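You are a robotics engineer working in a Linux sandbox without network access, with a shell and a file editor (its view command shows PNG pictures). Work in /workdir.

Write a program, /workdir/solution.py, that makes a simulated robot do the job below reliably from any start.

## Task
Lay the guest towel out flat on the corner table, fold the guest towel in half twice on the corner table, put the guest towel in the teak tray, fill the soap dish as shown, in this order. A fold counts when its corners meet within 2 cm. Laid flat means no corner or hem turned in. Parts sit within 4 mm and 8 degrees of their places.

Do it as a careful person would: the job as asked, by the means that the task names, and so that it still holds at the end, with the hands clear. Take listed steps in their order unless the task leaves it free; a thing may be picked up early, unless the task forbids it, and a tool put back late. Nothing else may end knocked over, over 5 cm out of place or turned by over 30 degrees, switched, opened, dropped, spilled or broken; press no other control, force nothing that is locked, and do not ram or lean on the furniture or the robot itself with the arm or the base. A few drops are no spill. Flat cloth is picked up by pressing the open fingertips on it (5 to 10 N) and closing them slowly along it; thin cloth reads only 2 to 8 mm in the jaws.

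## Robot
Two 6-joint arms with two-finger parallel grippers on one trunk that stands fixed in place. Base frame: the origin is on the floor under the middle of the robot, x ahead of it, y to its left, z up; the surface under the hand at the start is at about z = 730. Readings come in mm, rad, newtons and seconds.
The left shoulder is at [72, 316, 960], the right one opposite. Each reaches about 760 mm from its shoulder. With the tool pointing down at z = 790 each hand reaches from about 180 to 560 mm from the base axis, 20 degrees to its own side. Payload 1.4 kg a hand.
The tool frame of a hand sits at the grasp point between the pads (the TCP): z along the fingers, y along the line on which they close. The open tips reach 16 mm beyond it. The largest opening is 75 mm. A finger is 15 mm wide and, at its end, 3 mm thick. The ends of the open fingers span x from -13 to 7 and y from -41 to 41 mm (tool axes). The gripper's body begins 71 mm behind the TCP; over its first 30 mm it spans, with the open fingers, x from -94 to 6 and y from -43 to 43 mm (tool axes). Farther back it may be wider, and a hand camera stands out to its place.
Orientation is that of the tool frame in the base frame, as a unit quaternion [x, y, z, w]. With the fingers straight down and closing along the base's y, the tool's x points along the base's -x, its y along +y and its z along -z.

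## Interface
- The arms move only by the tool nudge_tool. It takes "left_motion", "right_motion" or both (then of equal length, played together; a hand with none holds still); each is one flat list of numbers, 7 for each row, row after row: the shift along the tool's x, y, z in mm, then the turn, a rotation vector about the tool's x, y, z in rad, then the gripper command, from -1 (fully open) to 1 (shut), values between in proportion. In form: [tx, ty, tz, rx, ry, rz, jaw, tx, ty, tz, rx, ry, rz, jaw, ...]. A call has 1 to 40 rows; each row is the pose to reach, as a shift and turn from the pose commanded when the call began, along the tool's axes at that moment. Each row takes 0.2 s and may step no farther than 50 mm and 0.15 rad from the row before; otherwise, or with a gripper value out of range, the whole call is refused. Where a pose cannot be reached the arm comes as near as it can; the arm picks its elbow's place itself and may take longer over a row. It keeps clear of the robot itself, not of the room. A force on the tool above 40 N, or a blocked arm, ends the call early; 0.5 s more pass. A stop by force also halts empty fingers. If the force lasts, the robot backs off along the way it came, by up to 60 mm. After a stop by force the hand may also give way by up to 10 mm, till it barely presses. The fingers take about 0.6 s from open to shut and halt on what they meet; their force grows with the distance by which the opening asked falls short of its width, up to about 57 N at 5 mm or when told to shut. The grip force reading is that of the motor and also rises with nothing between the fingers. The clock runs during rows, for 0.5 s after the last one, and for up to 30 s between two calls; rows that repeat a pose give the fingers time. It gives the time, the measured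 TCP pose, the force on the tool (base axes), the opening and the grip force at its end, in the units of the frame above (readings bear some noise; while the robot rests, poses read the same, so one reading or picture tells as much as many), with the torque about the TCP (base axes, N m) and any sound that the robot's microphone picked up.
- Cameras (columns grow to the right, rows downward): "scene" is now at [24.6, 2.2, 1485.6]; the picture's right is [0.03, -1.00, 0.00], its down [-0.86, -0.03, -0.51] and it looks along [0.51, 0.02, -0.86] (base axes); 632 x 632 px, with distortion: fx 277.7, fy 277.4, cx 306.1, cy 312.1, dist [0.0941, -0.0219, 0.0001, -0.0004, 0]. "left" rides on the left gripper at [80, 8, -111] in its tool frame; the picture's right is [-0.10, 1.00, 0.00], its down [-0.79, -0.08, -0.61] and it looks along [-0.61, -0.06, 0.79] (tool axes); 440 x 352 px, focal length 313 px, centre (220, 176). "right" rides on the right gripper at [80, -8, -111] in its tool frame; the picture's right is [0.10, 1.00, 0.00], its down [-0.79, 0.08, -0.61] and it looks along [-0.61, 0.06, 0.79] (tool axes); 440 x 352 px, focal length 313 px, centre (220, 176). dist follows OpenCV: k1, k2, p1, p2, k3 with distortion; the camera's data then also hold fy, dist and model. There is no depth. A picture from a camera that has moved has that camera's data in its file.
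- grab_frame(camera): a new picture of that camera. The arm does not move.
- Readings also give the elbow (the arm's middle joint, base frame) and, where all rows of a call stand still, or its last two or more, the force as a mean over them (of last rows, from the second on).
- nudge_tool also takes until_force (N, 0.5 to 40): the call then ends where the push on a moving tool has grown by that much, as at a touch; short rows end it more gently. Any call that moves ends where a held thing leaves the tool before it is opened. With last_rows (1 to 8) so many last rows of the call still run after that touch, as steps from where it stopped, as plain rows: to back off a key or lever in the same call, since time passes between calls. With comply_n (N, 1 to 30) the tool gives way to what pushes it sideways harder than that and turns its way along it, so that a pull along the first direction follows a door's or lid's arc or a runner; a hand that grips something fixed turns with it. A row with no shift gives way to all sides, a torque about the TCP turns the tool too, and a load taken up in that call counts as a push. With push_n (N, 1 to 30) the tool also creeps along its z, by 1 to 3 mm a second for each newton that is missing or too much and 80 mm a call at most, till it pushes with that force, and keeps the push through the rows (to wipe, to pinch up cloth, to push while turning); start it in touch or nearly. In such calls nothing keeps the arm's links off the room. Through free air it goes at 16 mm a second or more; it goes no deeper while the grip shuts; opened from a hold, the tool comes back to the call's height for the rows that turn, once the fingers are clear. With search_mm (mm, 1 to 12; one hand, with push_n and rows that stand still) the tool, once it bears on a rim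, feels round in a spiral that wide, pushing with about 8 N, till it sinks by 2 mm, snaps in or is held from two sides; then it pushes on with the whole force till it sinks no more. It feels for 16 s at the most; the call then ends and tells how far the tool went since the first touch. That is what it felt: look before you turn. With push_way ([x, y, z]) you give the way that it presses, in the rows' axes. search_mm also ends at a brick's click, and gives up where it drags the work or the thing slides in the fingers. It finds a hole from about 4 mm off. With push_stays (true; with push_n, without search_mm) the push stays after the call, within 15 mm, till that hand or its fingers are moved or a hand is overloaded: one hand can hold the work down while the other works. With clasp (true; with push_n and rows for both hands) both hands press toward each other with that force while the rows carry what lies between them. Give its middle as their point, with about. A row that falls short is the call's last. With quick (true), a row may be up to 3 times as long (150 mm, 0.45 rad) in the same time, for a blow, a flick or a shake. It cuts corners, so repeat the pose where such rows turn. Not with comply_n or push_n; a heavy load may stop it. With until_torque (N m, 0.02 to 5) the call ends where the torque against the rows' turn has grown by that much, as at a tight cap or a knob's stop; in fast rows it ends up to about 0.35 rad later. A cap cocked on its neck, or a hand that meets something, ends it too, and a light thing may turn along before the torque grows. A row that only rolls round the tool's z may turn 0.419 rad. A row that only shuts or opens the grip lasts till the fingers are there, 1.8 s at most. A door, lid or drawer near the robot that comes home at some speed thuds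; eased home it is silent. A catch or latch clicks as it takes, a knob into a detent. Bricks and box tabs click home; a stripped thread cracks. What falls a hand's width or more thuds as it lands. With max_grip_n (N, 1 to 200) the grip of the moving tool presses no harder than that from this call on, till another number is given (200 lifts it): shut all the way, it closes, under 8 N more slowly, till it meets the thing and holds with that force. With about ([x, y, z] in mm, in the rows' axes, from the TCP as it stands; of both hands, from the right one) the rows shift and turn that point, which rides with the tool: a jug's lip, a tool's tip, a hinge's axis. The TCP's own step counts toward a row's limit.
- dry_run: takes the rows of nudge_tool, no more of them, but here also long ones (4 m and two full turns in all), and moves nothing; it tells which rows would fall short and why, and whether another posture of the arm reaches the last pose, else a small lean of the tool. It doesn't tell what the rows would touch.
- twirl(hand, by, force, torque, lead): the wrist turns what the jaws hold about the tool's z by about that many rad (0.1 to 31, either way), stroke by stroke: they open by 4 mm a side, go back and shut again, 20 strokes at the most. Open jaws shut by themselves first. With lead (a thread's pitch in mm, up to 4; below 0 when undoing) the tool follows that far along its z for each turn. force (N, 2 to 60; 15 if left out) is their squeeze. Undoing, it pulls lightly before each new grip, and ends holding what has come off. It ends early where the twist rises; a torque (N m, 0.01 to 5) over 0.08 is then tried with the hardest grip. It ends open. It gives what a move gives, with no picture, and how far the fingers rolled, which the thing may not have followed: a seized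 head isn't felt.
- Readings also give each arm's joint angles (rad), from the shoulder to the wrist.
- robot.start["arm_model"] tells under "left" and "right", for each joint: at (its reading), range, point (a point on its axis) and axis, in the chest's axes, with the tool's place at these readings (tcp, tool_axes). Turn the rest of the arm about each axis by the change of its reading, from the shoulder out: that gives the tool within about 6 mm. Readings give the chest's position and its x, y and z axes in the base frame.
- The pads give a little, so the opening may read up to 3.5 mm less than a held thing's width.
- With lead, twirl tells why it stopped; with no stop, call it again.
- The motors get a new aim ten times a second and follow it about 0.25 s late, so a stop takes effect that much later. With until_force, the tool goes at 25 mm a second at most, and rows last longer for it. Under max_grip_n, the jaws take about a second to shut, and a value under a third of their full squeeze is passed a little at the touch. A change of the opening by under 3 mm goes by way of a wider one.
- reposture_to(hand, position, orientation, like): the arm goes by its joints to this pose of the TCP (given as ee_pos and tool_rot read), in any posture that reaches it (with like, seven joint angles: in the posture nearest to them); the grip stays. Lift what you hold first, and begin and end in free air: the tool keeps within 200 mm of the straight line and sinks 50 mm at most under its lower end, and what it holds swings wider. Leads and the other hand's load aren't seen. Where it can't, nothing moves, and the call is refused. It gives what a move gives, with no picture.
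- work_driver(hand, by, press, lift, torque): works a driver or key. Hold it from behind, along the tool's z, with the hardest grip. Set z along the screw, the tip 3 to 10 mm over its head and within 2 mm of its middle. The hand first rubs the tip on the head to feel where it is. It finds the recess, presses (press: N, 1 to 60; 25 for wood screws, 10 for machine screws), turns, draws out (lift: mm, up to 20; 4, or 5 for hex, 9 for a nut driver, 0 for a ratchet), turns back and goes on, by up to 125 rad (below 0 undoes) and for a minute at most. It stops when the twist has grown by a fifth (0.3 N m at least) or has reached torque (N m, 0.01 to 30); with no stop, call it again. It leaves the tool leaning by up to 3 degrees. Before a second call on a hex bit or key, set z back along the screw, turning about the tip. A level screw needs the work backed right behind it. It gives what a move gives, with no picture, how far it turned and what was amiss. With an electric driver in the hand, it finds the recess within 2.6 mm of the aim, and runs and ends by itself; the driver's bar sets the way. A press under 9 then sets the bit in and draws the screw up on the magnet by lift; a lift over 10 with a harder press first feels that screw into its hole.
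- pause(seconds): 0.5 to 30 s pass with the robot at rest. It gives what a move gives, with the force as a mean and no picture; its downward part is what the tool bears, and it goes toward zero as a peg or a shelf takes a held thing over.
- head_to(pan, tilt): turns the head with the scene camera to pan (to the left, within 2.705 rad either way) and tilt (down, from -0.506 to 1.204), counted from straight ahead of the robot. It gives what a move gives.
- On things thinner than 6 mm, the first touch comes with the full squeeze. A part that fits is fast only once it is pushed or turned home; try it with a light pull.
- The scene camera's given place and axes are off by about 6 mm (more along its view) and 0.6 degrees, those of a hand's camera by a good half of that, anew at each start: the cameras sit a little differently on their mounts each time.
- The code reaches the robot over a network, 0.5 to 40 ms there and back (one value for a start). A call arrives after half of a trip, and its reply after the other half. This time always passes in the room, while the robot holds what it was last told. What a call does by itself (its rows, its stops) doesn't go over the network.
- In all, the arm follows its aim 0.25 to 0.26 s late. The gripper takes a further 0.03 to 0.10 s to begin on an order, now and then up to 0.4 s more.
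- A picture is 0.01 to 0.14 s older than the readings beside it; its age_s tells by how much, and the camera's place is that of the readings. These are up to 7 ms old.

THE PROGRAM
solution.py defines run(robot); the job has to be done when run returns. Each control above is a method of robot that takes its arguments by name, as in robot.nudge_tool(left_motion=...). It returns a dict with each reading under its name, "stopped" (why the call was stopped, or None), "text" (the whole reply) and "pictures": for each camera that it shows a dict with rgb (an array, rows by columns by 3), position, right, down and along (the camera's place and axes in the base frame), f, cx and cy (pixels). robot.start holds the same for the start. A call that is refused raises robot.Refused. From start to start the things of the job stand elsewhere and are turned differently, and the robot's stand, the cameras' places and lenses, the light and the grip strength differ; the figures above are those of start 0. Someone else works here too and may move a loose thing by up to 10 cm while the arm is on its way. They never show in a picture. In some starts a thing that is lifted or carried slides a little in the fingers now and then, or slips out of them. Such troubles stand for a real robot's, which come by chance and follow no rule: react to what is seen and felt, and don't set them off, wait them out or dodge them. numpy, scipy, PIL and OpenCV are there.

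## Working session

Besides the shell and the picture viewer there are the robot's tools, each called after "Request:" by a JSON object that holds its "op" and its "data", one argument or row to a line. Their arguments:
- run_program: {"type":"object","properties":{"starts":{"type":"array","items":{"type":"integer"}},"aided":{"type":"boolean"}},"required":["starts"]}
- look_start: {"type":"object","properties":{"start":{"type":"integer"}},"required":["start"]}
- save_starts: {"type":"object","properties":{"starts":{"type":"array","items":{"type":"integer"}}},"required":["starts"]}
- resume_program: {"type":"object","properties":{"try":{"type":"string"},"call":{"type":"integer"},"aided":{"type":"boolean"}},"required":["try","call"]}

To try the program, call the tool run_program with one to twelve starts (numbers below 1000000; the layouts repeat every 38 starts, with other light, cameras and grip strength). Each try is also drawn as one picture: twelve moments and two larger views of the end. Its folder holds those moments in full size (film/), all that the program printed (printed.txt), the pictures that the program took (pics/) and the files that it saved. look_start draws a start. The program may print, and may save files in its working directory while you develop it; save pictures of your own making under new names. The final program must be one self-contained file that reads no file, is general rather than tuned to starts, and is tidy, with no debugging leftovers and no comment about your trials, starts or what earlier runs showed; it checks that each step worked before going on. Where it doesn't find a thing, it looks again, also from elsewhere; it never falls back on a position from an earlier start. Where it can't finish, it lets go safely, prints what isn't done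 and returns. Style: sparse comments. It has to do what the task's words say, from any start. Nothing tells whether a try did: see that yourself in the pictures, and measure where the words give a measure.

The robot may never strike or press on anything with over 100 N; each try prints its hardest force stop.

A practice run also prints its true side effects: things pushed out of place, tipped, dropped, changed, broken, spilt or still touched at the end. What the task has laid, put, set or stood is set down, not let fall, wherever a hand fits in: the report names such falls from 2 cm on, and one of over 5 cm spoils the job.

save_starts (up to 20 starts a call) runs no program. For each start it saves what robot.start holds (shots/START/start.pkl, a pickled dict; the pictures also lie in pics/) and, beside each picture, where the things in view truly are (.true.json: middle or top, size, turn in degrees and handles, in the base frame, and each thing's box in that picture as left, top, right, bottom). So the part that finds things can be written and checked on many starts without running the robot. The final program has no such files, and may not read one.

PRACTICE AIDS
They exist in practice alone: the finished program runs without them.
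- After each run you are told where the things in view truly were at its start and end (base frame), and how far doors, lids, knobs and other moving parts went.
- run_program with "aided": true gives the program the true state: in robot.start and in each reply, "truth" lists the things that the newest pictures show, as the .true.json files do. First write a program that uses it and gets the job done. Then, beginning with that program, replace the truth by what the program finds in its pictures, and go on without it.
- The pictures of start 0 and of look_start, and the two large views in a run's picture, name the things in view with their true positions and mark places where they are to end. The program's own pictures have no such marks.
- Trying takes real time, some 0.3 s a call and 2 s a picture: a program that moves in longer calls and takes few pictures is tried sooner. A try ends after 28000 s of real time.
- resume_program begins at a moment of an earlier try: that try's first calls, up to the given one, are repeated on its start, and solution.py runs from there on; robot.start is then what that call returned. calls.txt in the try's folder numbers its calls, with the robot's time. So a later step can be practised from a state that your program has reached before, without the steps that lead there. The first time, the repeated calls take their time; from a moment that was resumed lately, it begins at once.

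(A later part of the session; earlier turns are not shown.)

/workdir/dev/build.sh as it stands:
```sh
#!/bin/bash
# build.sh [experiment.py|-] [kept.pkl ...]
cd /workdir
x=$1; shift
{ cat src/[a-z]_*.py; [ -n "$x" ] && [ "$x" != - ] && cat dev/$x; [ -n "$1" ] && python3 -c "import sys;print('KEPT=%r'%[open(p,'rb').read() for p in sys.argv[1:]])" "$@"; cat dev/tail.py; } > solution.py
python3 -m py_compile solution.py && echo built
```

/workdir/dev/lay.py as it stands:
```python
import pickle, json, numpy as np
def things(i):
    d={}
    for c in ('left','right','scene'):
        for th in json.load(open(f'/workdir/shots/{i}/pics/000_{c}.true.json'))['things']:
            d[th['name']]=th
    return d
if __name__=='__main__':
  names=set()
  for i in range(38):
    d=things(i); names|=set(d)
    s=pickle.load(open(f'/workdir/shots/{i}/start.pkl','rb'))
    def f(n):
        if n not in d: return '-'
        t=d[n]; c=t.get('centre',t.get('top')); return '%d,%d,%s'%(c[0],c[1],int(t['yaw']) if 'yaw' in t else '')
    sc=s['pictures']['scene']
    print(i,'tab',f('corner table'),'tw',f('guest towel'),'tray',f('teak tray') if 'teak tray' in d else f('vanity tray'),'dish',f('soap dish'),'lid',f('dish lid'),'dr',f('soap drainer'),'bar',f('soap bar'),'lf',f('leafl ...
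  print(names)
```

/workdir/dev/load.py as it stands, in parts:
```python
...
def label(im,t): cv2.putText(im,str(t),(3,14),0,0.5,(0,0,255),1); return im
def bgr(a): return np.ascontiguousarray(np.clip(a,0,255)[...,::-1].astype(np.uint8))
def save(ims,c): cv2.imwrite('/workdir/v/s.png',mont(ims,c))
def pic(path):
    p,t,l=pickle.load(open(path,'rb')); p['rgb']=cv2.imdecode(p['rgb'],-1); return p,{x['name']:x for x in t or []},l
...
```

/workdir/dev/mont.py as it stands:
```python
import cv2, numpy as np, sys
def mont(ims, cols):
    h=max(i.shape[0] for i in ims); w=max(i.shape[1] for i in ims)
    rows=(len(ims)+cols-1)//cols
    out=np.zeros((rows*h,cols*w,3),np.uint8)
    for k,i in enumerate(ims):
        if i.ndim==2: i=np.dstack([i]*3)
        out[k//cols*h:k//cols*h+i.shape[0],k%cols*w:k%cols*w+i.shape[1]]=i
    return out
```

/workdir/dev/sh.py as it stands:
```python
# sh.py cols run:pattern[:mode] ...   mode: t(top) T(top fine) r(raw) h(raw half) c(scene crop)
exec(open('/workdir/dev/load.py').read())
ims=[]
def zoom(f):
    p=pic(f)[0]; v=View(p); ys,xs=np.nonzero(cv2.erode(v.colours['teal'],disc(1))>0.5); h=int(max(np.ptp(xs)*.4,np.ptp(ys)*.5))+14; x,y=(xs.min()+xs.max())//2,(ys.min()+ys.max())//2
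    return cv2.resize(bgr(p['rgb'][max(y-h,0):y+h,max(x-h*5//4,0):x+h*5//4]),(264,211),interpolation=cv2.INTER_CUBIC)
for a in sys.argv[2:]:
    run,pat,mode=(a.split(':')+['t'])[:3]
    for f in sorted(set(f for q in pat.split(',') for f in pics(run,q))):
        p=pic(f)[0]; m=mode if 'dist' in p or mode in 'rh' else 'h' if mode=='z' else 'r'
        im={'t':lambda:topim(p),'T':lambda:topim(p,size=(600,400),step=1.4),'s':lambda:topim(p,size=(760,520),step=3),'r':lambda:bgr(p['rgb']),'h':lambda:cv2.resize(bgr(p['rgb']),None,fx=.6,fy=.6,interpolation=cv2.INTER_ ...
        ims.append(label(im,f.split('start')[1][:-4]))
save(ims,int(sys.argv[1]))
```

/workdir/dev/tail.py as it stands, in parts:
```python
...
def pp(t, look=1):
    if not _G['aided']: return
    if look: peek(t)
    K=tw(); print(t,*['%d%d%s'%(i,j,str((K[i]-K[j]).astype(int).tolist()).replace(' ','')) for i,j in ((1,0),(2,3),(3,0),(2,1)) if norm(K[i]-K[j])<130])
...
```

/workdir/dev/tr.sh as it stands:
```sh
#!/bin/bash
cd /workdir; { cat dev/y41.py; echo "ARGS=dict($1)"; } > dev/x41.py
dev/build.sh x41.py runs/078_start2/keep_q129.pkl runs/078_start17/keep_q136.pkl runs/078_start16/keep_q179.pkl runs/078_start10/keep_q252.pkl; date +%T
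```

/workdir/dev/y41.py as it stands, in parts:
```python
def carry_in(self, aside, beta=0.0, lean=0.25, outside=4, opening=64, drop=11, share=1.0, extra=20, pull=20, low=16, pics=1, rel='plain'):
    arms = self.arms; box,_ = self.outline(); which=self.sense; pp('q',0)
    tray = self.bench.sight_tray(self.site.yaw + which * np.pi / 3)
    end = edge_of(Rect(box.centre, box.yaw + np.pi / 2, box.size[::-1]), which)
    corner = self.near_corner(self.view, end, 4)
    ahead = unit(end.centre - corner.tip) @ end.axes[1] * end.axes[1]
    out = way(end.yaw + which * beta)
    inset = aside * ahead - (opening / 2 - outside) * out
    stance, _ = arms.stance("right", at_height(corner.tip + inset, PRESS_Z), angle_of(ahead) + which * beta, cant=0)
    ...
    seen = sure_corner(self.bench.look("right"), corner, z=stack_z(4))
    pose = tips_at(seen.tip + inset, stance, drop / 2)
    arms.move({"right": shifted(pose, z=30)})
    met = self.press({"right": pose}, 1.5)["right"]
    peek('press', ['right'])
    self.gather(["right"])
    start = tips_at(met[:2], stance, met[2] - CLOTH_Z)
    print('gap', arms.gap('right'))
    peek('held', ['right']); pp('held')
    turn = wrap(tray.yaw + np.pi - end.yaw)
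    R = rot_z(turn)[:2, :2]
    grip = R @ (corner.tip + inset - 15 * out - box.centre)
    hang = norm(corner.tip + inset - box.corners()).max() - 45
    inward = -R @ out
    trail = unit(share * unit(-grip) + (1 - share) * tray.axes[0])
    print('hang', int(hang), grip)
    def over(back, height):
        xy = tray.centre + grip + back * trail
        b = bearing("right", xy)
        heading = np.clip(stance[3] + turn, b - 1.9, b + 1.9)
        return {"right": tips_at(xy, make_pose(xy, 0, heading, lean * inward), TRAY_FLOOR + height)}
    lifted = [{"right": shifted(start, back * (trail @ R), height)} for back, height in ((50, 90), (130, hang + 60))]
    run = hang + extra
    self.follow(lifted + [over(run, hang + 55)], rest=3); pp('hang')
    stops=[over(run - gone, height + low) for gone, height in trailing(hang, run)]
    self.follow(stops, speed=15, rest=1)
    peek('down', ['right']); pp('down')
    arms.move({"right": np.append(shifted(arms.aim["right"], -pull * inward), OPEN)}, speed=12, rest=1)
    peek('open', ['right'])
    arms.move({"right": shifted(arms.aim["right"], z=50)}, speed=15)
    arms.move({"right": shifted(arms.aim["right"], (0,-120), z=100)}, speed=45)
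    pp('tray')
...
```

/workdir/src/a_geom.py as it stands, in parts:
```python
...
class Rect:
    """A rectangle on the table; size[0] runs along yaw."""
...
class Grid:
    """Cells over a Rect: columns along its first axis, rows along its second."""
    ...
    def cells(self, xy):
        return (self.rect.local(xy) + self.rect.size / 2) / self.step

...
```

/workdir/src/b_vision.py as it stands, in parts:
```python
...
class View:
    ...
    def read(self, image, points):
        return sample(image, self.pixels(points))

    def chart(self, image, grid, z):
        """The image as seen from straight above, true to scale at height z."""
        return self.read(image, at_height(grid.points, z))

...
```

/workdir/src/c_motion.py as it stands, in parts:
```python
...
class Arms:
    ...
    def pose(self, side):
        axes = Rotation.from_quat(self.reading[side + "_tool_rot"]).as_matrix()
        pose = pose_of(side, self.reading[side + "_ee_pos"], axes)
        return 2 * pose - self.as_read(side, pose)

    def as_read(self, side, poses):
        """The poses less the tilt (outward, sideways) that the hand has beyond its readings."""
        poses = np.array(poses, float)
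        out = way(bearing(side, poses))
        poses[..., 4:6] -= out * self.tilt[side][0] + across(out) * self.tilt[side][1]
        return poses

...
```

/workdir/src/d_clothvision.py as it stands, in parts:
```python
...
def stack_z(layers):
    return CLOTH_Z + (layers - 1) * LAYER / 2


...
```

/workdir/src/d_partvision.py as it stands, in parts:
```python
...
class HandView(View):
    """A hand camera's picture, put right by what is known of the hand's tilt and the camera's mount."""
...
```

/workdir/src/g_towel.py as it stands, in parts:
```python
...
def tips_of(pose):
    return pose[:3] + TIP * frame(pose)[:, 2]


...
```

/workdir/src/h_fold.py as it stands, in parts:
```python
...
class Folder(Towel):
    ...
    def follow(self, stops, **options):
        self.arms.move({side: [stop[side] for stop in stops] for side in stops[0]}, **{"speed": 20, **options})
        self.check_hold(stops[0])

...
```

```bash
cd /workdir; for s in 2 10 16 17; do echo == $s; sed -n '/keep strip/,/keep q/p' runs/078_start$s/log.txt | cut -c1-150 | grep -v "^@" | head -26 | awk 'NR==3||NR>=6'| grep -v outline; done; python3 dev/sh.py 4 078_start2:034,035,036,038:z
```

```text
== 2
# end [4.8 1.8] 0.47
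114 t240  r n3 [340.3   8.7 750.4] [-4 -1 -6] F [5 6 5] g 56.1
115 t241  r n2 [339.4   9.6 750.3] [-4 -1 -5] F [3 3 6] g 56.4
116 t241  r n1 [339.6   9.1 749.8] [-4 -1 -5] F [3 3 9] g 56.4
117 t249  r n6 [337.4   4.8 752.8] [-4 -1 -6] F [-3 -3  8] g 7.8
118 t250  r n3 [334.1   0.5 777. ] [-4 -2 -7] F [ 0 -1 -1] g 6.9
# drag -1 0.0 0.8
119 t252  r n9 [331.4 -64.8 881.5] [-4 -2 -7] F [ 1  0 -2] g 6.9
# end [0. 0.] 0.0 [ 246.  -467.3]
120 t257  r n21 [ 278.2 -413.1  803.7] [-4  2 46] F [-1  1  0] g 6.4
121 pic p034_r
# target [ 7.5 29.8] 0.43
122 t259  r n7 [ 314.4 -419.8  770.2] [-4  1 47] F [-2  2  1] g 6.7
123 t260  r n1 [ 314.2 -421.7  765.9] [-4  2 47] F [-2  2  1] g 6.7
124 pic p035_r_down
# K [ 256. -448.  743.] [ 260. -454.  740.] [ 265. -454.  733.] [ 278. -394.  762.]
125 t262  r n8 [ 315.6 -404.8  783.7] [-4  1 47] F [ 0 -1 -1] g 67.6
126 t264  r n8 [ 313.2 -462.7  851. ] [-4  2 44] F [ 0  0 -2] g 67.6
127 pic p036_s_fold2 [[240,-450,735],[261,-458,740],[266,-458,733],[248,-448,756]] 0.27 766.0
128 t269  r n20 [ 338.8 -476.4 1210.6] [-32  71 -45] F [ 0 -1  0] g 67.6
129 pic p037_s [[240,-450,735],[261,-458,740],[266,-458,733],[248,-448,756]] 0.27 766.0
== 10
# end [14.5  7. ] 0.46
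233 t437  r n1 [ 324.7 -336.4  768.4] [ 0 -5  6] F [-1 -1  1] g 56.0
234 t438  r n3 [ 324.  -336.4  751. ] [ 0 -5  6] F [0 0 4] g 56.0
235 t438  r n1 [ 323.9 -336.1  750. ] [ 0 -5  6] F [0 0 5] g 56.0
236 t439  r n1 [ 323.9 -336.1  749.7] [ 0 -5  6] F [-1  0  7] g 56.0
237 t440  r n1 [ 324.  -335.9  749.3] [ 0 -5  6] F [ 1 -1  7] g 56.0
238 t443  r n6 [ 323.4 -328.1  751.1] [ 0 -5  8] F [0 0 8] g 8.8
239 t444  r n2 [ 320.1 -330.6  777. ] [ 0 -6  7] F [ 1 -1 -3] g 8.8
# drag 1 219.95 0.8
240 t448  r n17 [ 323.9 -477.8  883.4] [ 0 -4  8] F [-2  2  0] g 8.8
241 pic p055_s [[256,-84,733],[292,-520,869],[266,-529,866],[245,-81,737]] 0.42 893.0
# end [6. 2.] -0.72 [233.7 -78.6]
242 t453  r n20 [ 268.3 -143.8  804.5] [ -1  -4 -48] F [ 0 -2  1] g 8.0
243 pic p056_r
# target [ 25.2 -11. ] 0.5
244 t455  r n7 [ 317.2 -113.4  773.6] [  0  -2 -47] F [-2 -4  2] g 8.0
245 t456  r n1 [ 318.2 -111.9  770.7] [  0  -4 -47] F [-5 -7  4] g 8.4
246 t457  r n1 [ 318.4 -111.3  768.3] [  0  -5 -46] F [-1 -1  3] g 8.4
247 pic p057_r_down
# K [264. -73. 733.] [ 283. -141.  774.] [ 242. -103.  784.] [252. -69. 738.]
248 t459  r n8 [ 319.1 -126.9  784.1] [  0  -4 -45] F [0 1 2] g 68.0
249 t461  r n8 [321.2 -63.4 843.6] [ -1   4 -32] F [3 3 0] g 68.4
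== 16
# end [-4.   6.2] 0.51
161 t277  r n1 [ 415.8 -186.1  768. ] [0 3 6] F [-1  0  1] g 56.5
162 t278  r n3 [ 412.  -187.   748.3] [0 3 6] F [1 0 3] g 56.5
163 t279  r n2 [ 412.  -187.3  747.8] [0 3 6] F [2 1 7] g 56.5
164 t280  r n1 [ 412.  -187.2  747.7] [0 3 6] F [3 1 8] g 56.5
165 t282  r n6 [ 412.5 -179.3  749.5] [0 3 8] F [0 0 6] g 7.6
166 t284  r n3 [ 404.4 -185.   774.7] [0 2 7] F [ 2  1 -2] g 7.5
# drag 1 223.66 0.2
167 t288  r n17 [ 415.2 -333.   881.5] [0 3 5] F [-1  0 -1] g 7.5
168 pic p041_s [[351,74,739],[365,-360,875],[371,-347,869],[354,71,733]] 0.42 896.0
# end [11.8  3. ] -0.86 [358.9  77.3]
169 t293  r n20 [386.4 -13.8 810.4] [-1  2 -9] F [-3 -5 -1] g 7.3
170 pic p042_r
# target [-15.  10.] 0.66
171 t295  r n6 [403.3  37.6 773. ] [-1  4 -6] F [-2 -3  0] g 7.3
172 t295  r n1 [404.1  38.7 771.8] [-1  4 -6] F [-3 -3  2] g 7.3
173 t296  r n1 [403.7  39.7 770.9] [-1  5 -7] F [8 6 1] g 7.3
174 pic p043_r_down
# K [350.  75. 740.] [356.  -1. 775.] [366.   6. 764.] [354.  72. 733.]
175 t298  r n8 [398.5  19.  769.9] [-1  4 -7] F [-2 -1 -1] g 67.6
176 t300  r n8 [404.1  79.4 842.9] [-1 10  1] F [8 9 0] g 67.6
177 pic p044_s_fold2 [[349,75,739],[341,74,742],[352,58,753],[353,71,733]] 0.26 768.0
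== 17
# end [-2.   8.5] 0.48
118 t236  r n3 [ 301.9 -199.7  749.2] [0 0 5] F [-3 -1  5] g 56.7
119 t236  r n1 [ 302.  -200.   748.7] [0 0 5] F [1 0 5] g 56.7
120 t237  r n1 [ 302.  -199.9  748.2] [0 0 5] F [1 0 7] g 56.7
121 t238  r n1 [ 301.8 -199.4  748.2] [0 0 5] F [ 1 -1  8] g 56.7
122 t250  r n6 [ 302.8 -190.9  750.1] [0 0 8] F [1 1 5] g 7.3
123 t251  r n2 [ 296.7 -196.2  778.3] [ 0 -1  6] F [ 0  1 -3] g 7.3
# drag 1 218.42 0.45
124 t255  r n17 [ 301.9 -341.6  882.3] [ 0 -1  6] F [0 1 0] g 7.3
125 pic p034_s [[240,64,738],[264,-378,871],[281,-361,869],[243,60,733]] 0.43 897.0
# end [ 2.8 13.5] 1.72 [237.6  64.2]
126 t260  r n20 [267.4 -15.4 807.2] [  1   0 -26] F [-4 -6  0] g 7.0
127 pic p035_r
# target [ 0. -1.] 0.69
128 t262  r n6 [299.6  27.4 769. ] [  1   0 -24] F [2 2 0] g 7.0
129 t263  r n1 [298.9  29.7 771.6] [  1   0 -23] F [3 2 0] g 7.0
130 t264  r n1 [298.5  30.3 770.9] [  2   0 -24] F [1 0 2] g 7.0
131 pic p036_r_down
# K [238.  70. 739.] [254.  -2. 771.] [272.   4. 759.] [241.  66. 733.]
132 t266  r n8 [295.8  11.7 777.5] [  2   0 -24] F [0 2 0] g 67.8
133 t268  r n8 [297.6  71.3 847.4] [  2   3 -12] F [ 4 10  0] g 67.8
134 pic p037_s_fold2 [[234,72,738],[236,75,745],[256,63,754],[240,68,733]] 0.26 773.0
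```

```bash
cd /workdir; python3 dev/sh.py 5 078_start2:032,033,034,035,037:z 078_start10:053,054,056,057,059:z 078_start16:039,040,042,043,045:z 078_start17:032,033,035,036,038:z
```

```text
(no output)
```

View /workdir/v/s.png

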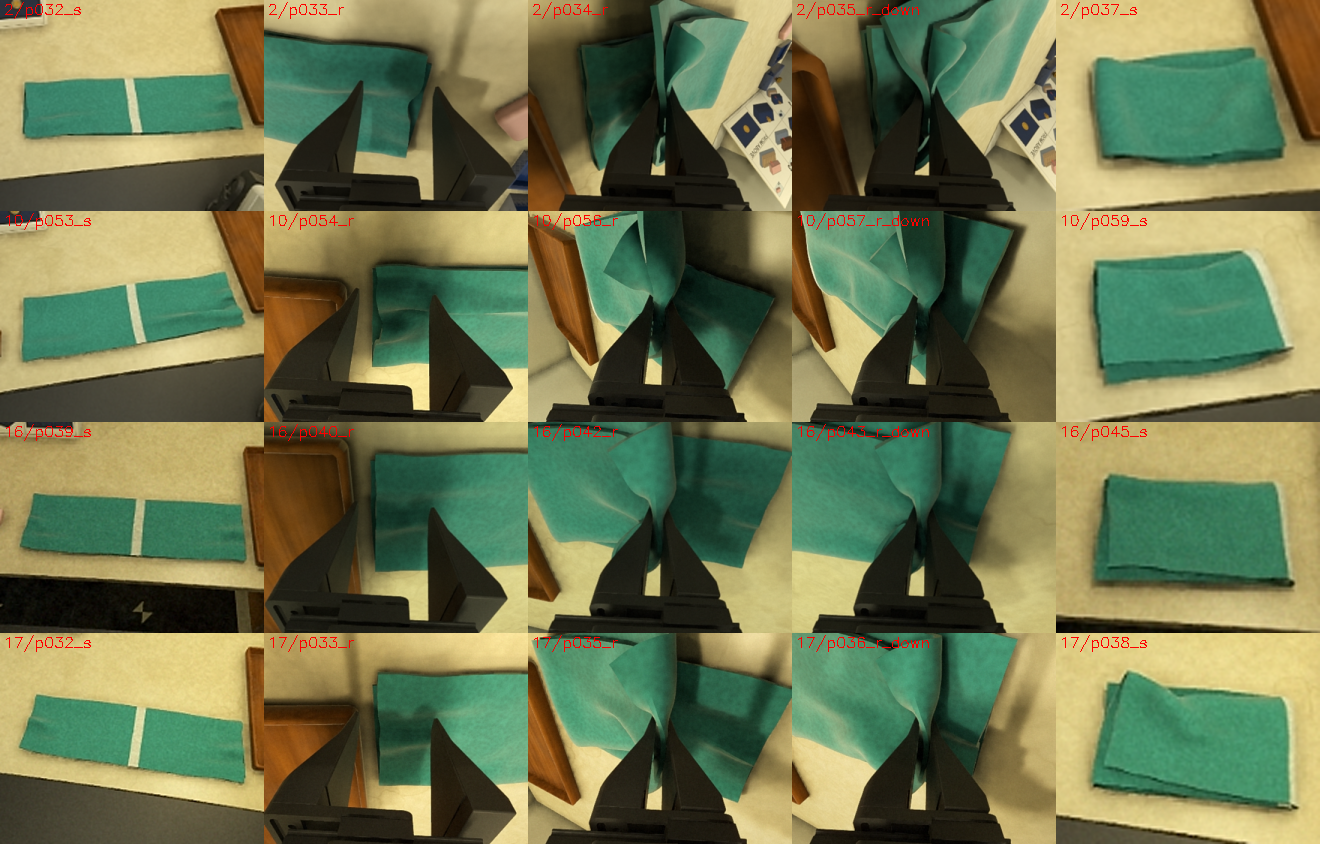

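```bash
cd /workdir; cat dev/load.py | head -40; cat > dev/t43.py <<'E'
exec(open('/workdir/dev/load.py').read())
import pickle
def thaw(o):
    if isinstance(o,tuple) and len(o) and isinstance(o[0],str) and o[0]=='__obj': return thaw(o[3])
    if isinstance(o,dict): return {k:thaw(v) for k,v in o.items()}
    return o
def hv(run,n):
    w=thaw(pickle.load(open(glob.glob('/workdir/runs/%s/keep_q*.pkl'%run)[0],'rb'))[1])['w']
    f=glob.glob('/workdir/runs/%s/p%03d*.pkl'%(run,n))[0]; p,t,l=pic(f)[:3]
    a=object.__new__(Arms); a.reading=l; a.tilt=w['arms']['tilt']; h=a.pose('right')
    K=np.array([x for x in t if x['name']=='guest towel'][0]['own_corners'])
    return HandView(p,h,a.as_read('right',h),l['right_finger_gap'],w['bench']['mounts']['right']),K,h
if __name__=='__main__':
  ims=[]
  for run,ns in (('078_start2',(33,34,35)),('078_start10',(54,56,57)),('078_start16',(40,42,43)),('078_start17',(33,35,36))):
    for n in ns:
        v,K,h=hv(run,n); tip=tips_of(h)
        g=Grid(Rect(tip,-np.pi/2,(260,200)),0.8); im=np.ascontiguousarray(bgr(np.uint8(v.chart(v.rgb,g,stack_z(2)))))
        for k in K: cv2.circle(im,tuple(int(c) for c in g.cells(k[:2])),3,(0,0,255) if k[2]<745 else (255,0,255),-1)
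        cv2.circle(im,tuple(int(c) for c in g.cells(tip[:2])),3,(255,255,255),-1)
        ims.append(label(np.ascontiguousarray(im[::-1]),run[9:]+'/%d'%n))
  save(ims,3)
E
python3 dev/t43.py
```

```text
import glob, pickle, time, sys
for _f in sorted(glob.glob('/workdir/src/[a-z]_*.py')): exec(compile(open(_f).read(),_f,'exec'))
from mont import mont
from lay import things as true_things
np.set_printoptions(precision=1,suppress=True,linewidth=170)
NAMES={'tray':'teak tray','dish':'soap dish','lid':'dish lid','drainer':'soap drainer','bar':'soap bar'}
def poly(im,uv,c=(0,0,255),closed=True): cv2.polylines(im,[np.round(np.asarray(uv)*16).astype(np.int32)],closed,c,1,cv2.LINE_AA,4)
def label(im,t): cv2.putText(im,str(t),(3,14),0,0.5,(0,0,255),1); return im
def bgr(a): return np.ascontiguousarray(np.clip(a,0,255)[...,::-1].astype(np.uint8))
def save(ims,c): cv2.imwrite('/workdir/v/s.png',mont(ims,c))
def pic(path):
    p,t,l=pickle.load(open(path,'rb')); p['rgb']=cv2.imdecode(p['rgb'],-1); return p,{x['name']:x for x in t or []},l
def pics(run,pat): return sorted(glob.glob('/workdir/runs/%s/p*%s*.pkl'%(run if '_' in run else run+'_*',pat)))
def topim(p,c=None,size=(760,520),step=2,z=733):
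    v=View(p)
    if c is None:
        g=Grid(Rect((480,-100),0,(700,1400)),5); m=v.chart(v.colours['teal'],g,z)>.5; c=g.points[m].mean(0) if m.any() else (450,0)
    g=Grid(Rect(c,-np.pi/2,size),step); return bgr(v.chart(np.float32(p['rgb']),g,z))[::-1].copy()
def handview(p,l,s='left',mount=np.zeros(3),tilt=(0,0)):
    r=pose_of(s,l[s+'_ee_pos'],Rotation.from_quat(l[s+'_tool_rot']).as_matrix()); o=way(bearing(s,r))
    return HandView(p,r+np.r_[0,0,0,0,o*tilt[0]+across(o)*tilt[1]],r,l[s+'_finger_gap'],np.array(mount))
def f1(a): return '['+' '.join('%.1f'%x for x in a)+']'
def drawpart(im,v,name,place):
    P,_,W=edge_points(name,place,v.eye,12)
    for u in v.pixels(P[W>0.1]): cv2.circle(im,tuple(np.round(u*16).astype(int)),5,(0,0,255),-1,cv2.LINE_AA,4)
    return im
def retilt(v,t):
    h=v.hand+np.r_[0,0,0,0,t]; R=frame(h)@frame(v.hand).T; v.eye=h[:3]+R@(v.eye-h[:3]); v.axes=R@v.axes; v.hand=hTraceback (most recent call last):
  File "/workdir/dev/t43.py", line 17, in <module>
    v,K,h=hv(run,n); tip=tips_of(h)
          ~~^^^^^^^
  File "/workdir/dev/t43.py", line 11, in hv
    K=np.array([x for x in t if x['name']=='guest towel'][0]['own_corners'])
                                ~^^^^^^^^
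TypeError: string indices must be integers, not 'str'
```

View /workdir/v/s.png

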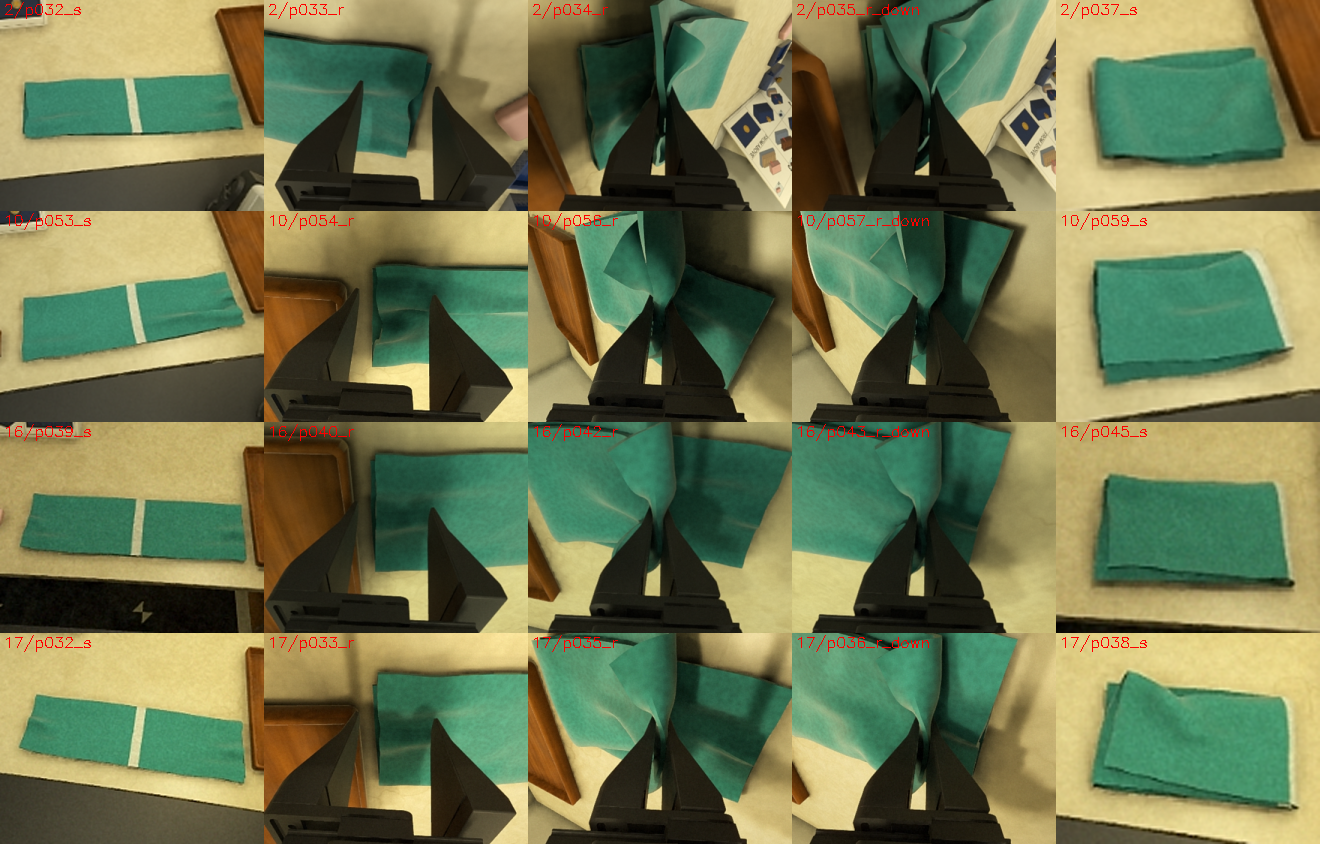

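```bash
cd /workdir; sed -i "s/\[x for x in t if x\['name'\]=='guest towel'\]\[0\]/t['guest towel']/" dev/t43.py; sed -i 's/(260,200)),0.8/(260,200)),1.0/' dev/t43.py; python3 dev/t43.py
```

```text
(no output)
```

View /workdir/v/s.png

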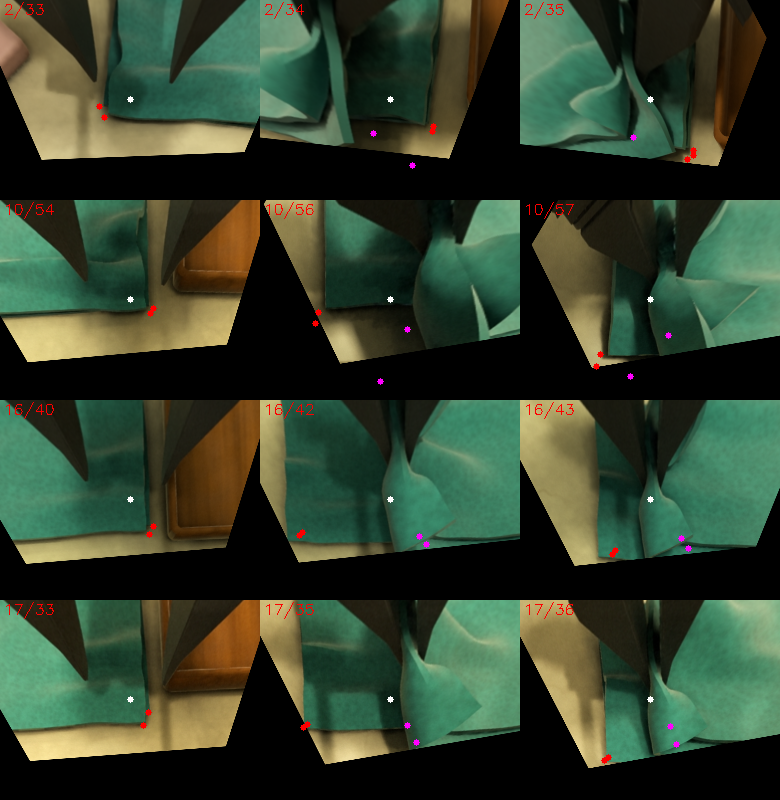

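```bash
cd /workdir; ls runs/067_start7 | grep -v pkl; for r in 067_start7 068_start* ; do :; done; for d in $(ls runs | grep -E "^0(6[7-9]|7[0-7])" | awk -F_ '!s[$1]++'); do f=$(ls runs/$d/*.py 2>/dev/null|head -1); echo "== $d $(head -c 300 runs/$d/printed.txt | tr '\n' '|' | cut -c1-200)"; done; ls dev | tr '\n' ' '
```

```text
calls.txt
film
film.png
log.txt
pics
printed.txt
solution.py
== 067_start12 empty|fold1 30[18,-5,0] 21[31,-6,-1]|fold2 10[-11,-1,0] 23[-6,-7,16] 30[20,-4,0] 21[25,-10,16]|tray 10[6,-16,0] 23[-1,-12,16] 30[13,20,0] 21[6,24,16]|calls 236 sim 431.8 real 1179|
== 068_start7 0 [-24, 14, -242] [-90, 24, -237] |pause [-21, 14, -242] [-80, 21, -238] [3.4, 4.2]|moved [-21, 11, -237] [-75, 5, -236] [3.4, 4.2]|vert [-30, -4, -240] [-99, 16, -232] [3.4, 4.2]|hor [-16, -3, -238] 
== 069_start7 out+45 [1, 1, -237] [-35, 49, -219] [809. 840.] [1046. 1059.]|out+90 [-10, -5, -239] [6, 43, -199] [807. 848.] [1046. 1047.]|out0 [-19, 20, -234] [-81, 17, -233] [807. 836.] [1041. 1069.]|out-45 [3, 5
== 070_start7 short 0.87 749.0 [-47.4  -4.4] [266.9 498.3] 32 False|hang [6, 21, -229] [-36, 19, -224] [768. 775.] [997. 999.]|away 0.94 750.0 [5.4 2.2] [302.8 493.3] 56 False|hang [167, 16, -100] [153, -65, -95] [
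== 071_start7 False|<run_path>.Trouble: the towel is out of shape|calls 187 sim 313.1 real 435|
== 072_start7 False|calls 108 sim 170.3 real 47|
== 073_start7 False|calls 108 sim 171.4 real 40|
== 074_start7 False|calls 108 sim 171.0 real 51|
== 075_start7 False|calls 108 sim 170.3 real 51|
== 076_start7 False|calls 110 sim 169.5 real 49|
== 077_start7 comb [-30, 17, -250] [-74, 17, -240] [798. 831.] [1048. 1071.]|False|calls 110 sim 178.2 real 90|
base0.py bt.sh build.sh col.py dishfits.pkl e1.py e2.py e3.py e4.py e5.py e6.py e7.py ed.py feas.py fit0.py fl.sh flats.pkl fs.py kin0.py lamp.py lay.py lg.sh load.py mk2.py mont.py old2_g_towel.py old2_h_fold.py old3_g_towel.py old3_h_fold.py old4_g_towel.py old4_h_fold.py old5_g_towel.py old_c_motion.py old_d_clothvision.py old_g_towel.py old_h_fold.py pairs.py sh.py show.py slants.pkl slim.py t30.py t31.py t32.py t33.py t34.py t35.py t36.py t37.py t38.py t39.py t40.py t41.py t42.py t43.py t_corner.py t_guard.py t_guard2.py t_guard3.py t_guard4.py t_pair.py t_pair2.py t_pair3.py t_pair4.py t_part.py t_site.py t_survey.py tail.py tc.pkl tops.py tr.sh vb.sh x1.py x10.py x11.py x12.py x13.py x14.py x15.py x16.py x17.py x18.py x19.py x2.py x20.py x21.py x22.py x23.py x24.py x25.py x26.py x27.py x28.py x29.py x3.py x30.py x31.py x4.py x40.py x41.py x5.py x6.py x7.py x8.py x9.py y41.py z.py 
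```

```bash
cd /workdir; sed -n '/def fold_lengthwise/,/def near_corner/p' runs/067_start7/solution.py | tail -14; sed -n '/def release/,/def draw_tail/p' runs/067_start7/solution.py | head -9; python3 - <<'E'
import glob,re
for d in sorted(glob.glob('runs/06[67]*')+glob.glob('runs/078*')):
    L=open(d+'/log.txt').read().split('\n')
    for i,l in enumerate(L):
        if 's_fold1' in l:
            j=max(k for k in range(i) if 's_down' in L[k]); sp=[x for x in L[:i] if x.startswith('# spots')][-1]
            o=[x for x in L[i:] if x.startswith('# outline')][0]
            import numpy as np
            A=np.array(eval(L[j].split()[3])); B=np.array(eval(l.split()[3]))
            up=np.argsort(-A[:,2])[:2]
            print(d[5:],[( (A[u]-A[3-u]).tolist(),(B[u]-B[3-u]).tolist(),int((B[3-u]-A[3-u])[0])) for u in up], o.split(']')[1].split('[')[1])
E
```

```text
        # The second fold starts from the left end if the right hand reaches that; its inner layer needs less length.
        self.sense = -1 if arms.slack("right", make_pose(lower["left"] - 60 * hem.axes[0], PRESS_Z, box.yaw))[0] > 5 else 1

        def over(inside, height):
            return poses(hem, height, {side: lower[side] + [PLEAT - inside, -5 * self.sense] @ hem.axes for side in SIDES})

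        self.follow([over(125, 95), over(70, 75), over(25, 52), over(10, 34)], rest=1)
        arms.settle(over(10, 34), 2, 2)
        # Coming down backward keeps the corners from rolling under.
        arms.move({side: shifted(arms.aim[side], -12 * hem.axes[0], -24) for side in SIDES}, speed=9, rest=1)
        peek('down', ('scene',))  #D
        self.release({side: -6 * hem.axes[0] for side in SIDES})

    def near_corner(self, view, end, layers):
    def release(self, strokes):
        """Undoes the pinches: the fingertips spread the cloth as they open, and stroke it out."""
        arms = self.arms
        down = {side: arms.deeper(side, 7 + 3 * arms.give(side)) for side in strokes}
        arms.move({side: [down[side], np.append(shifted(down[side], stroke / 2, 2), PINCH_OPENING), shifted(down[side], stroke, 4)]
                   for side, stroke in strokes.items()}, speed=10, rest=1)
        arms.move({side: shifted(arms.pose(side), z=30) for side in strokes}, speed=20)

    def draw_tail(self, side):
067_start12 [([-6, 6, 6], [-31, 6, 1], 18), ([5, 2, 4], [-18, 5, 0], 9)] 165.9 497.9
067_start23 [([-6, 10, 4], [-27, 6, -1], 9), ([7, 5, 2], [-7, 6, 5], 8)] 160.1 502.2
067_start25 [([6, 2, 4], [-17, 4, 1], 13), ([-43, 11, 3], [-68, 9, 8], 22)] 157.7 501.6
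067_start33 [([-2, 2, 7], [-39, 5, 1], 25), ([-3, 2, 5], [-20, 3, 0], 12)] 169.6 497.9
067_start4 [([3, -6, 5], [-16, -6, 4], 11), ([-3, 6, -5], [16, 6, -4], -8)] 152.8 495.9
067_start4 [([6, -4, 5], [-12, -2, 0], 6), ([3, 2, 3], [-25, 3, 1], 13)] 155.8 494.5
067_start7 [([-5, 10, 5], [-31, 8, 2], 15), ([5, 4, 3], [-16, 4, 1], 10)] 165.5 501.3
078_start10 [([8, 2, 5], [-12, 4, 4], 6), ([22, 3, 2], [-5, 3, 5], -1)] 151.1 504. 
078_start16 [([8, 7, 6], [-8, 4, 7], 7), ([16, 1, 4], [-1, 4, 7], 1)] 152.9 504.9
078_start17 [([5, 7, 4], [-13, 5, 7], 7), ([-5, -7, -4], [13, -5, -7], -11)] 153. 512.
078_start2 [([13, -8, 6], [-11, -5, 6], 1), ([13, -2, 6], [-4, 1, 7], 3)] 150.5 510.2
```

```bash
cd /workdir; python3 - <<'E'
s=open('dev/y41.py').read()
s=s.replace("rel='plain'","tail=()")
s=s.replace("def over(back, height):\n        xy = tray.centre + grip + back * trail","def over(back, height, lat=0):\n        xy = tray.centre + grip + back * trail - lat * (R @ ahead)")
s=s.replace("    self.follow(stops, speed=15, rest=1)","    if tail: stops = stops[:3] + [over(*t) for t in tail]\n    self.follow(stops, speed=12, rest=1)")
s=s.replace("; pp('held')","").replace("; pp('hang')","").replace("15 * out - box","25 * out - box")
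open('dev/y41.py','w').write(s)
E
dev/tr.sh "aside=60,opening=62,outside=8,tail=[(-15,60,-8),(-10,40,12),(0,14,-8)]"
```

```text
built
13:48:13
```

Request:
{"op": "resume_program", "data": {
  "try": "078_start17",
  "call": 136,
  "aided": true
}}

```text
start 17: the program ran to its end; ended at 318 s after 23 calls; force stops 0; side effects: none; picture: runs/082_start17/film.png
truly, at the start (base frame, mm): guest towel middle [376.0, 196.0, 753.0], its own corners [[378.0, 302.0, 733.0], [349.0, 139.0, 733.0], [409.0, 27.0, 733.0], [420.0, 320.0, 733.0]], 23% lying open; corner table top [495.0, 80.0, 730.0], turned -90.0 degrees; vanity tray top [439.0, -254.0, 736.0], turned -74.0 degrees; soap drainer middle [289.0, 532.0, 741.0], turned 136.0 degrees; soap bar middle [341.0, 408.0, 740.0], turned -4.0 degrees; dish lid middle [541.0, 511.0, 756.0], turned -94.0 degrees; soap dish middle [432.0, 470.0, 738.0], turned -90.0 degrees; teak tray middle [439.0, -254.0, 744.0], turned -74.0 degrees
truly, at the end (base frame, mm): guest towel middle [408.0, -353.0, 749.0], its own corners [[300.0, -450.0, 741.0], [303.0, -445.0, 748.0], [318.0, -414.0, 756.0], [307.0, -437.0, 739.0]], 25% lying open; corner table top [495.0, 80.0, 730.0], turned -90.0 degrees; vanity tray top [440.0, -347.0, 736.0], turned -89.0 degrees; soap drainer middle [289.0, 532.0, 741.0], turned 136.0 degrees; soap bar middle [341.0, 408.0, 740.0], turned -4.0 degrees; dish lid middle [541.0, 511.0, 756.0], turned -94.0 degrees; teak tray middle [440.0, -347.0, 744.0], turned -89.0 degrees
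q 10[2,3,7] 23[16,-5,21] 30[6,-4,-5] 21[20,-12,9]
gap 12.2
hang 205 [-73.7 -30.8]
down 10[7,1,12] 23[36,-14,42] 30[-11,27,-39] 21[18,12,-9]
tray 10[3,5,7] 23[11,23,17] 30[7,13,-2] 21[15,31,8]
calls 159 sim 317.9 real 132
```

```bash
cd /workdir; dev/tr.sh "aside=60,opening=42,outside=8,drop=14,lean=0.35,pull=8,tail=[(-15,60,-8),(-15,40,12),(-15,14,-8)]"
```

```text
built
13:51:07
```

Request:
{"op": "resume_program", "data": {
  "try": "078_start17",
  "call": 136,
  "aided": true
}}

```text
start 17: the program ran to its end; ended at 311 s after 22 calls; force stops 0; side effects: none; picture: runs/083_start17/film.png
truly, at the start (base frame, mm): guest towel middle [376.0, 196.0, 753.0], its own corners [[378.0, 302.0, 733.0], [349.0, 139.0, 733.0], [409.0, 27.0, 733.0], [420.0, 320.0, 733.0]], 23% lying open; corner table top [495.0, 80.0, 730.0], turned -90.0 degrees; vanity tray top [439.0, -254.0, 736.0], turned -74.0 degrees; soap drainer middle [289.0, 532.0, 741.0], turned 136.0 degrees; soap bar middle [341.0, 408.0, 740.0], turned -4.0 degrees; dish lid middle [541.0, 511.0, 756.0], turned -94.0 degrees; soap dish middle [432.0, 470.0, 738.0], turned -90.0 degrees; teak tray middle [439.0, -254.0, 744.0], turned -74.0 degrees
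truly, at the end (base frame, mm): guest towel middle [416.0, -352.0, 748.0], its own corners [[306.0, -444.0, 744.0], [308.0, -444.0, 750.0], [316.0, -425.0, 758.0], [308.0, -436.0, 739.0]], 26% lying open; corner table top [495.0, 80.0, 730.0], turned -90.0 degrees; vanity tray top [439.0, -348.0, 736.0], turned -89.0 degrees; soap drainer middle [289.0, 532.0, 741.0], turned 136.0 degrees; soap bar middle [341.0, 408.0, 740.0], turned -4.0 degrees; dish lid middle [541.0, 511.0, 756.0], turned -94.0 degrees; teak tray middle [439.0, -348.0, 744.0], turned -89.0 degrees
q 10[2,3,7] 23[16,-5,21] 30[6,-4,-5] 21[20,-12,9]
gap 7.8
hang 214 [-83.8 -31.2]
down 10[9,5,19] 23[28,18,34] 30[1,8,-10] 21[20,21,5]
tray 10[2,0,6] 23[8,11,19] 30[2,8,-5] 21[8,19,8]
calls 158 sim 310.9 real 101
```

```bash
cd /workdir; python3 dev/t41.py 08{2,3}_start17; python3 dev/sh.py 6 08{2,3}_start17:press,held,hang,mid,down,open,tray:z
```

```text
== 082_start17
r_press      along [31 35 37 24] lat [51 56 54 32] z [ 3  8 15 25] g 62.1 tip z 36 pairs [ 6  2 25 20]
r_held       along [ 37  41  12 -10] lat [21 41 50 30] z [20 43 75 69] g 12.2 tip z 36 pairs [20 30 30 47]
r_down       along [37 27 20  1] lat [21 48 48 36] z [22 61 73 64] g 9.7 tip z 26 pairs [29  7 21 38]
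r_open       along [56 63 60 35] lat [53 66 60 29] z [ 9 11 18 31] g 75.1 tip z 26 pairs [14  6 39 32]
s_tray       along [54 62 58 42] lat [61 74 69 39] z [ 9 11 18 26] g 75.1 tip z 26 pairs [14  5 34 25]
== 083_start17
r_press      along [17 21 24 11] lat [51 57 55 35] z [ 3  8 14 24] g 41.9 tip z 38 pairs [ 7  3 24 17]
r_held       along [24 24  8 -5] lat [46 56 53 28] z [26 33 64 60] g 7.8 tip z 38 pairs [ 9 16 27 33]
r_down       along [25 26 17 -4] lat [51 59 54 34] z [17 27 46 51] g 7.8 tip z 24 pairs [ 8 10 29 33]
r_open       along [27 28 26 19] lat [59 67 67 48] z [ 9 14 20 28] g 74.8 tip z 24 pairs [ 8  1 20 13]
s_tray       along [27 29 27 19] lat [59 67 67 48] z [ 9 14 20 28] g 75.1 tip z 24 pairs [ 8  1 20 13]
```

View /workdir/v/s.png

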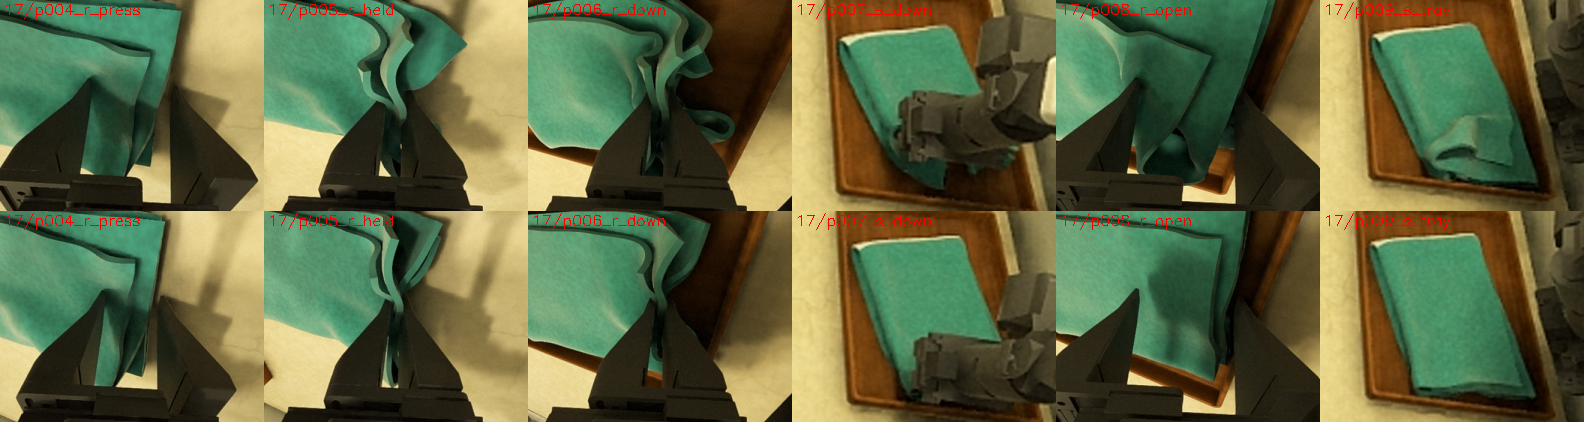

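```bash
cd /workdir; dev/tr.sh "aside=70,opening=42,outside=2,drop=14,lean=0.35,pull=8,share=0,tail=[(0,60,0),(0,40,8),(0,14,0)]"
```

```text
built
13:53:45
```

Request:
{"op": "resume_program", "data": {
  "try": "078_start17",
  "call": 136,
  "aided": true
}}

```text
start 17: the program ran to its end; ended at 312 s after 23 calls; force stops 0; side effects: none; picture: runs/084_start17/film.png
truly, at the start (base frame, mm): guest towel middle [376.0, 196.0, 753.0], its own corners [[378.0, 302.0, 733.0], [349.0, 139.0, 733.0], [409.0, 27.0, 733.0], [420.0, 320.0, 733.0]], 23% lying open; corner table top [495.0, 80.0, 730.0], turned -90.0 degrees; vanity tray top [439.0, -254.0, 736.0], turned -74.0 degrees; soap drainer middle [289.0, 532.0, 741.0], turned 136.0 degrees; soap bar middle [341.0, 408.0, 740.0], turned -4.0 degrees; dish lid middle [541.0, 511.0, 756.0], turned -94.0 degrees; soap dish middle [432.0, 470.0, 738.0], turned -90.0 degrees; teak tray middle [439.0, -254.0, 744.0], turned -74.0 degrees
truly, at the end (base frame, mm): guest towel middle [442.0, -355.0, 750.0], its own corners [[318.0, -445.0, 739.0], [318.0, -441.0, 744.0], [327.0, -420.0, 752.0], [433.0, -350.0, 739.0]], 25% lying open; corner table top [495.0, 80.0, 730.0], turned -90.0 degrees; vanity tray top [440.0, -347.0, 736.0], turned -89.0 degrees; soap drainer middle [289.0, 532.0, 741.0], turned 136.0 degrees; soap bar middle [341.0, 408.0, 740.0], turned -4.0 degrees; dish lid middle [541.0, 511.0, 756.0], turned -94.0 degrees; teak tray middle [440.0, -347.0, 744.0], turned -89.0 degrees
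q 10[2,3,7] 23[16,-5,21] 30[6,-4,-5] 21[20,-12,9]
gap 9.2
hang 204 [-78.3 -20.9]
down 10[2,3,5] 23[-89,-67,39] 21[24,7,34]
tray 10[0,4,5] 23[-106,-70,13] 21[9,21,8]
calls 159 sim 311.6 real 98
```

```bash
cd /workdir; dev/tr.sh "aside=70,opening=42,outside=15,drop=14,lean=0.35,pull=8,share=0,tail=[(0,60,0),(0,40,8),(0,14,0)]"
```

```text
built
13:56:05
```

Request:
{"op": "resume_program", "data": {
  "try": "078_start17",
  "call": 136,
  "aided": true
}}

```text
start 17: the program ran to its end; ended at 314 s after 25 calls; force stops 0; side effects: none; picture: runs/085_start17/film.png
truly, at the start (base frame, mm): guest towel middle [376.0, 196.0, 753.0], its own corners [[378.0, 302.0, 733.0], [349.0, 139.0, 733.0], [409.0, 27.0, 733.0], [420.0, 320.0, 733.0]], 23% lying open; corner table top [495.0, 80.0, 730.0], turned -90.0 degrees; vanity tray top [439.0, -254.0, 736.0], turned -74.0 degrees; soap drainer middle [289.0, 532.0, 741.0], turned 136.0 degrees; soap bar middle [341.0, 408.0, 740.0], turned -4.0 degrees; dish lid middle [541.0, 511.0, 756.0], turned -94.0 degrees; soap dish middle [432.0, 470.0, 738.0], turned -90.0 degrees; teak tray middle [439.0, -254.0, 744.0], turned -74.0 degrees
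truly, at the end (base frame, mm): guest towel middle [448.0, -358.0, 753.0], its own corners [[358.0, -442.0, 739.0], [319.0, -437.0, 739.0], [325.0, -416.0, 750.0], [439.0, -437.0, 739.0]], 24% lying open; corner table top [495.0, 80.0, 730.0], turned -90.0 degrees; vanity tray top [439.0, -347.0, 736.0], turned -89.0 degrees; soap drainer middle [289.0, 532.0, 741.0], turned 136.0 degrees; soap bar middle [341.0, 408.0, 740.0], turned -4.0 degrees; dish lid middle [541.0, 511.0, 756.0], turned -94.0 degrees; teak tray middle [439.0, -347.0, 744.0], turned -89.0 degrees
q 10[2,3,7] 23[16,-5,21] 30[6,-4,-5] 21[20,-12,9]
gap 7.3
hang 216 [-91.3 -21.6]
down 10[-34,9,22] 23[-104,26,37] 30[84,2,-8] 21[14,19,7]
tray 10[-39,5,0] 23[-114,21,11] 30[81,5,0] 21[6,21,11]
calls 161 sim 313.8 real 117
```

```bash
cd /workdir; python3 dev/t41.py 08{4,5}_start17; grep -B6 r_held runs/08[345]_start17/log.txt | cut -c 25-120 | grep -v pic; python3 dev/sh.py 5 08{4,5}_start17:press,held,r_down,open,tray:z
```

```text
== 084_start17
r_press      along [31 35 38 26] lat [56 62 60 39] z [ 3  8 14 24] g 41.9 tip z 40 pairs [ 7  3 24 17]
r_held       along [42 44 41  5] lat [47 50 48 49] z [ 3 13 23 59] g 9.2 tip z 40 pairs [ 3  3 36 37]
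r_down       along [-74  43  40  16] lat [-17  57  54  47] z [ 9  9 14 48] g 8.4 tip z 26 pairs [138   3  25 111]
r_open       along [-74  43  43  33] lat [-17  75  71  50] z [ 9  9 14 22] g 75.1 tip z 26 pairs [149   4  22 127]
s_tray       along [-74  43  43  33] lat [-17  75  71  50] z [ 9  9 14 22] g 74.8 tip z 26 pairs [149   4  22 127]
== 085_start17
r_press      along [14 17 20  9] lat [62 67 65 44] z [ 3  8 13 23] g 42.1 tip z 38 pairs [ 5  3 23 18]
r_held       along [22 25 19  4] lat [56 65 64 41] z [15 20 49 59] g 7.3 tip z 38 pairs [ 9  6 27 23]
r_down       along [-90  -6  28  13] lat [74 72 62 44] z [ 9 17 39 46] g 6.8 tip z 23 pairs [ 84  35  23 107]
r_open       along [-92 -11  27  17] lat [74 75 67 38] z [ 9  9  9 22] g 74.5 tip z 23 pairs [ 80  39  31 114]
s_tray       along [-92 -10  28  22] lat [74 76 69 48] z [ 9  9  9 20] g 74.5 tip z 23 pairs [ 81  39  21 115]
-143 t284  r n2 [294.7  64.2 771.9] [  0  -1 -19] F [0 0 0] g 42.1
-144 t285  r n4 [293.4  60.4 757.6] [  0   0 -19] F [0 1 5] g 42.1
-145 t286  r n2 [293.1  60.5 757. ] [  0   0 -18] F [1 3 7] g 41.9
-147 t288  r n5 [290.4  54.7 762.4] [  1  -1 -20] F [0 0 7] g 8.4
-148 t289  r n3 [290.9  55.4 783.4] [  0  -1 -20] F [ 0 -1  0] g 7.8

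-144 t285  r n4 [303.   56.1 760.8] [  0   0 -18] F [-1 -2  6] g 42.1
-145 t286  r n1 [302.5  56.6 760.4] [  0   1 -18] F [4 7 6] g 41.9
-146 t287  r n1 [302.3  56.1 759.7] [  0   1 -18] F [2 3 9] g 41.9
-148 t289  r n5 [296.7  44.6 762. ] [  2  -1 -20] F [0 2 8] g 9.7
-149 t290  r n3 [297.1  43.9 785.5] [  1  -1 -20] F [ 1  1 -1] g 9.2

-146 t287  r n4 [305.7  68.4 756.4] [  0   3 -16] F [-1 -1  6] g 42.1
-147 t288  r n1 [305.6  68.5 756.3] [  0   3 -16] F [3 3 6] g 42.1
-148 t289  r n1 [305.7  68.6 755.7] [  0   3 -15] F [2 3 8] g 42.1
-150 t290  r n5 [301.7  60.2 761. ] [  1   2 -17] F [-1  1  8] g 7.8
-151 t292  r n3 [301.9  59.3 783.3] [  0   2 -17] F [-1  0 -1] g 7.3
```

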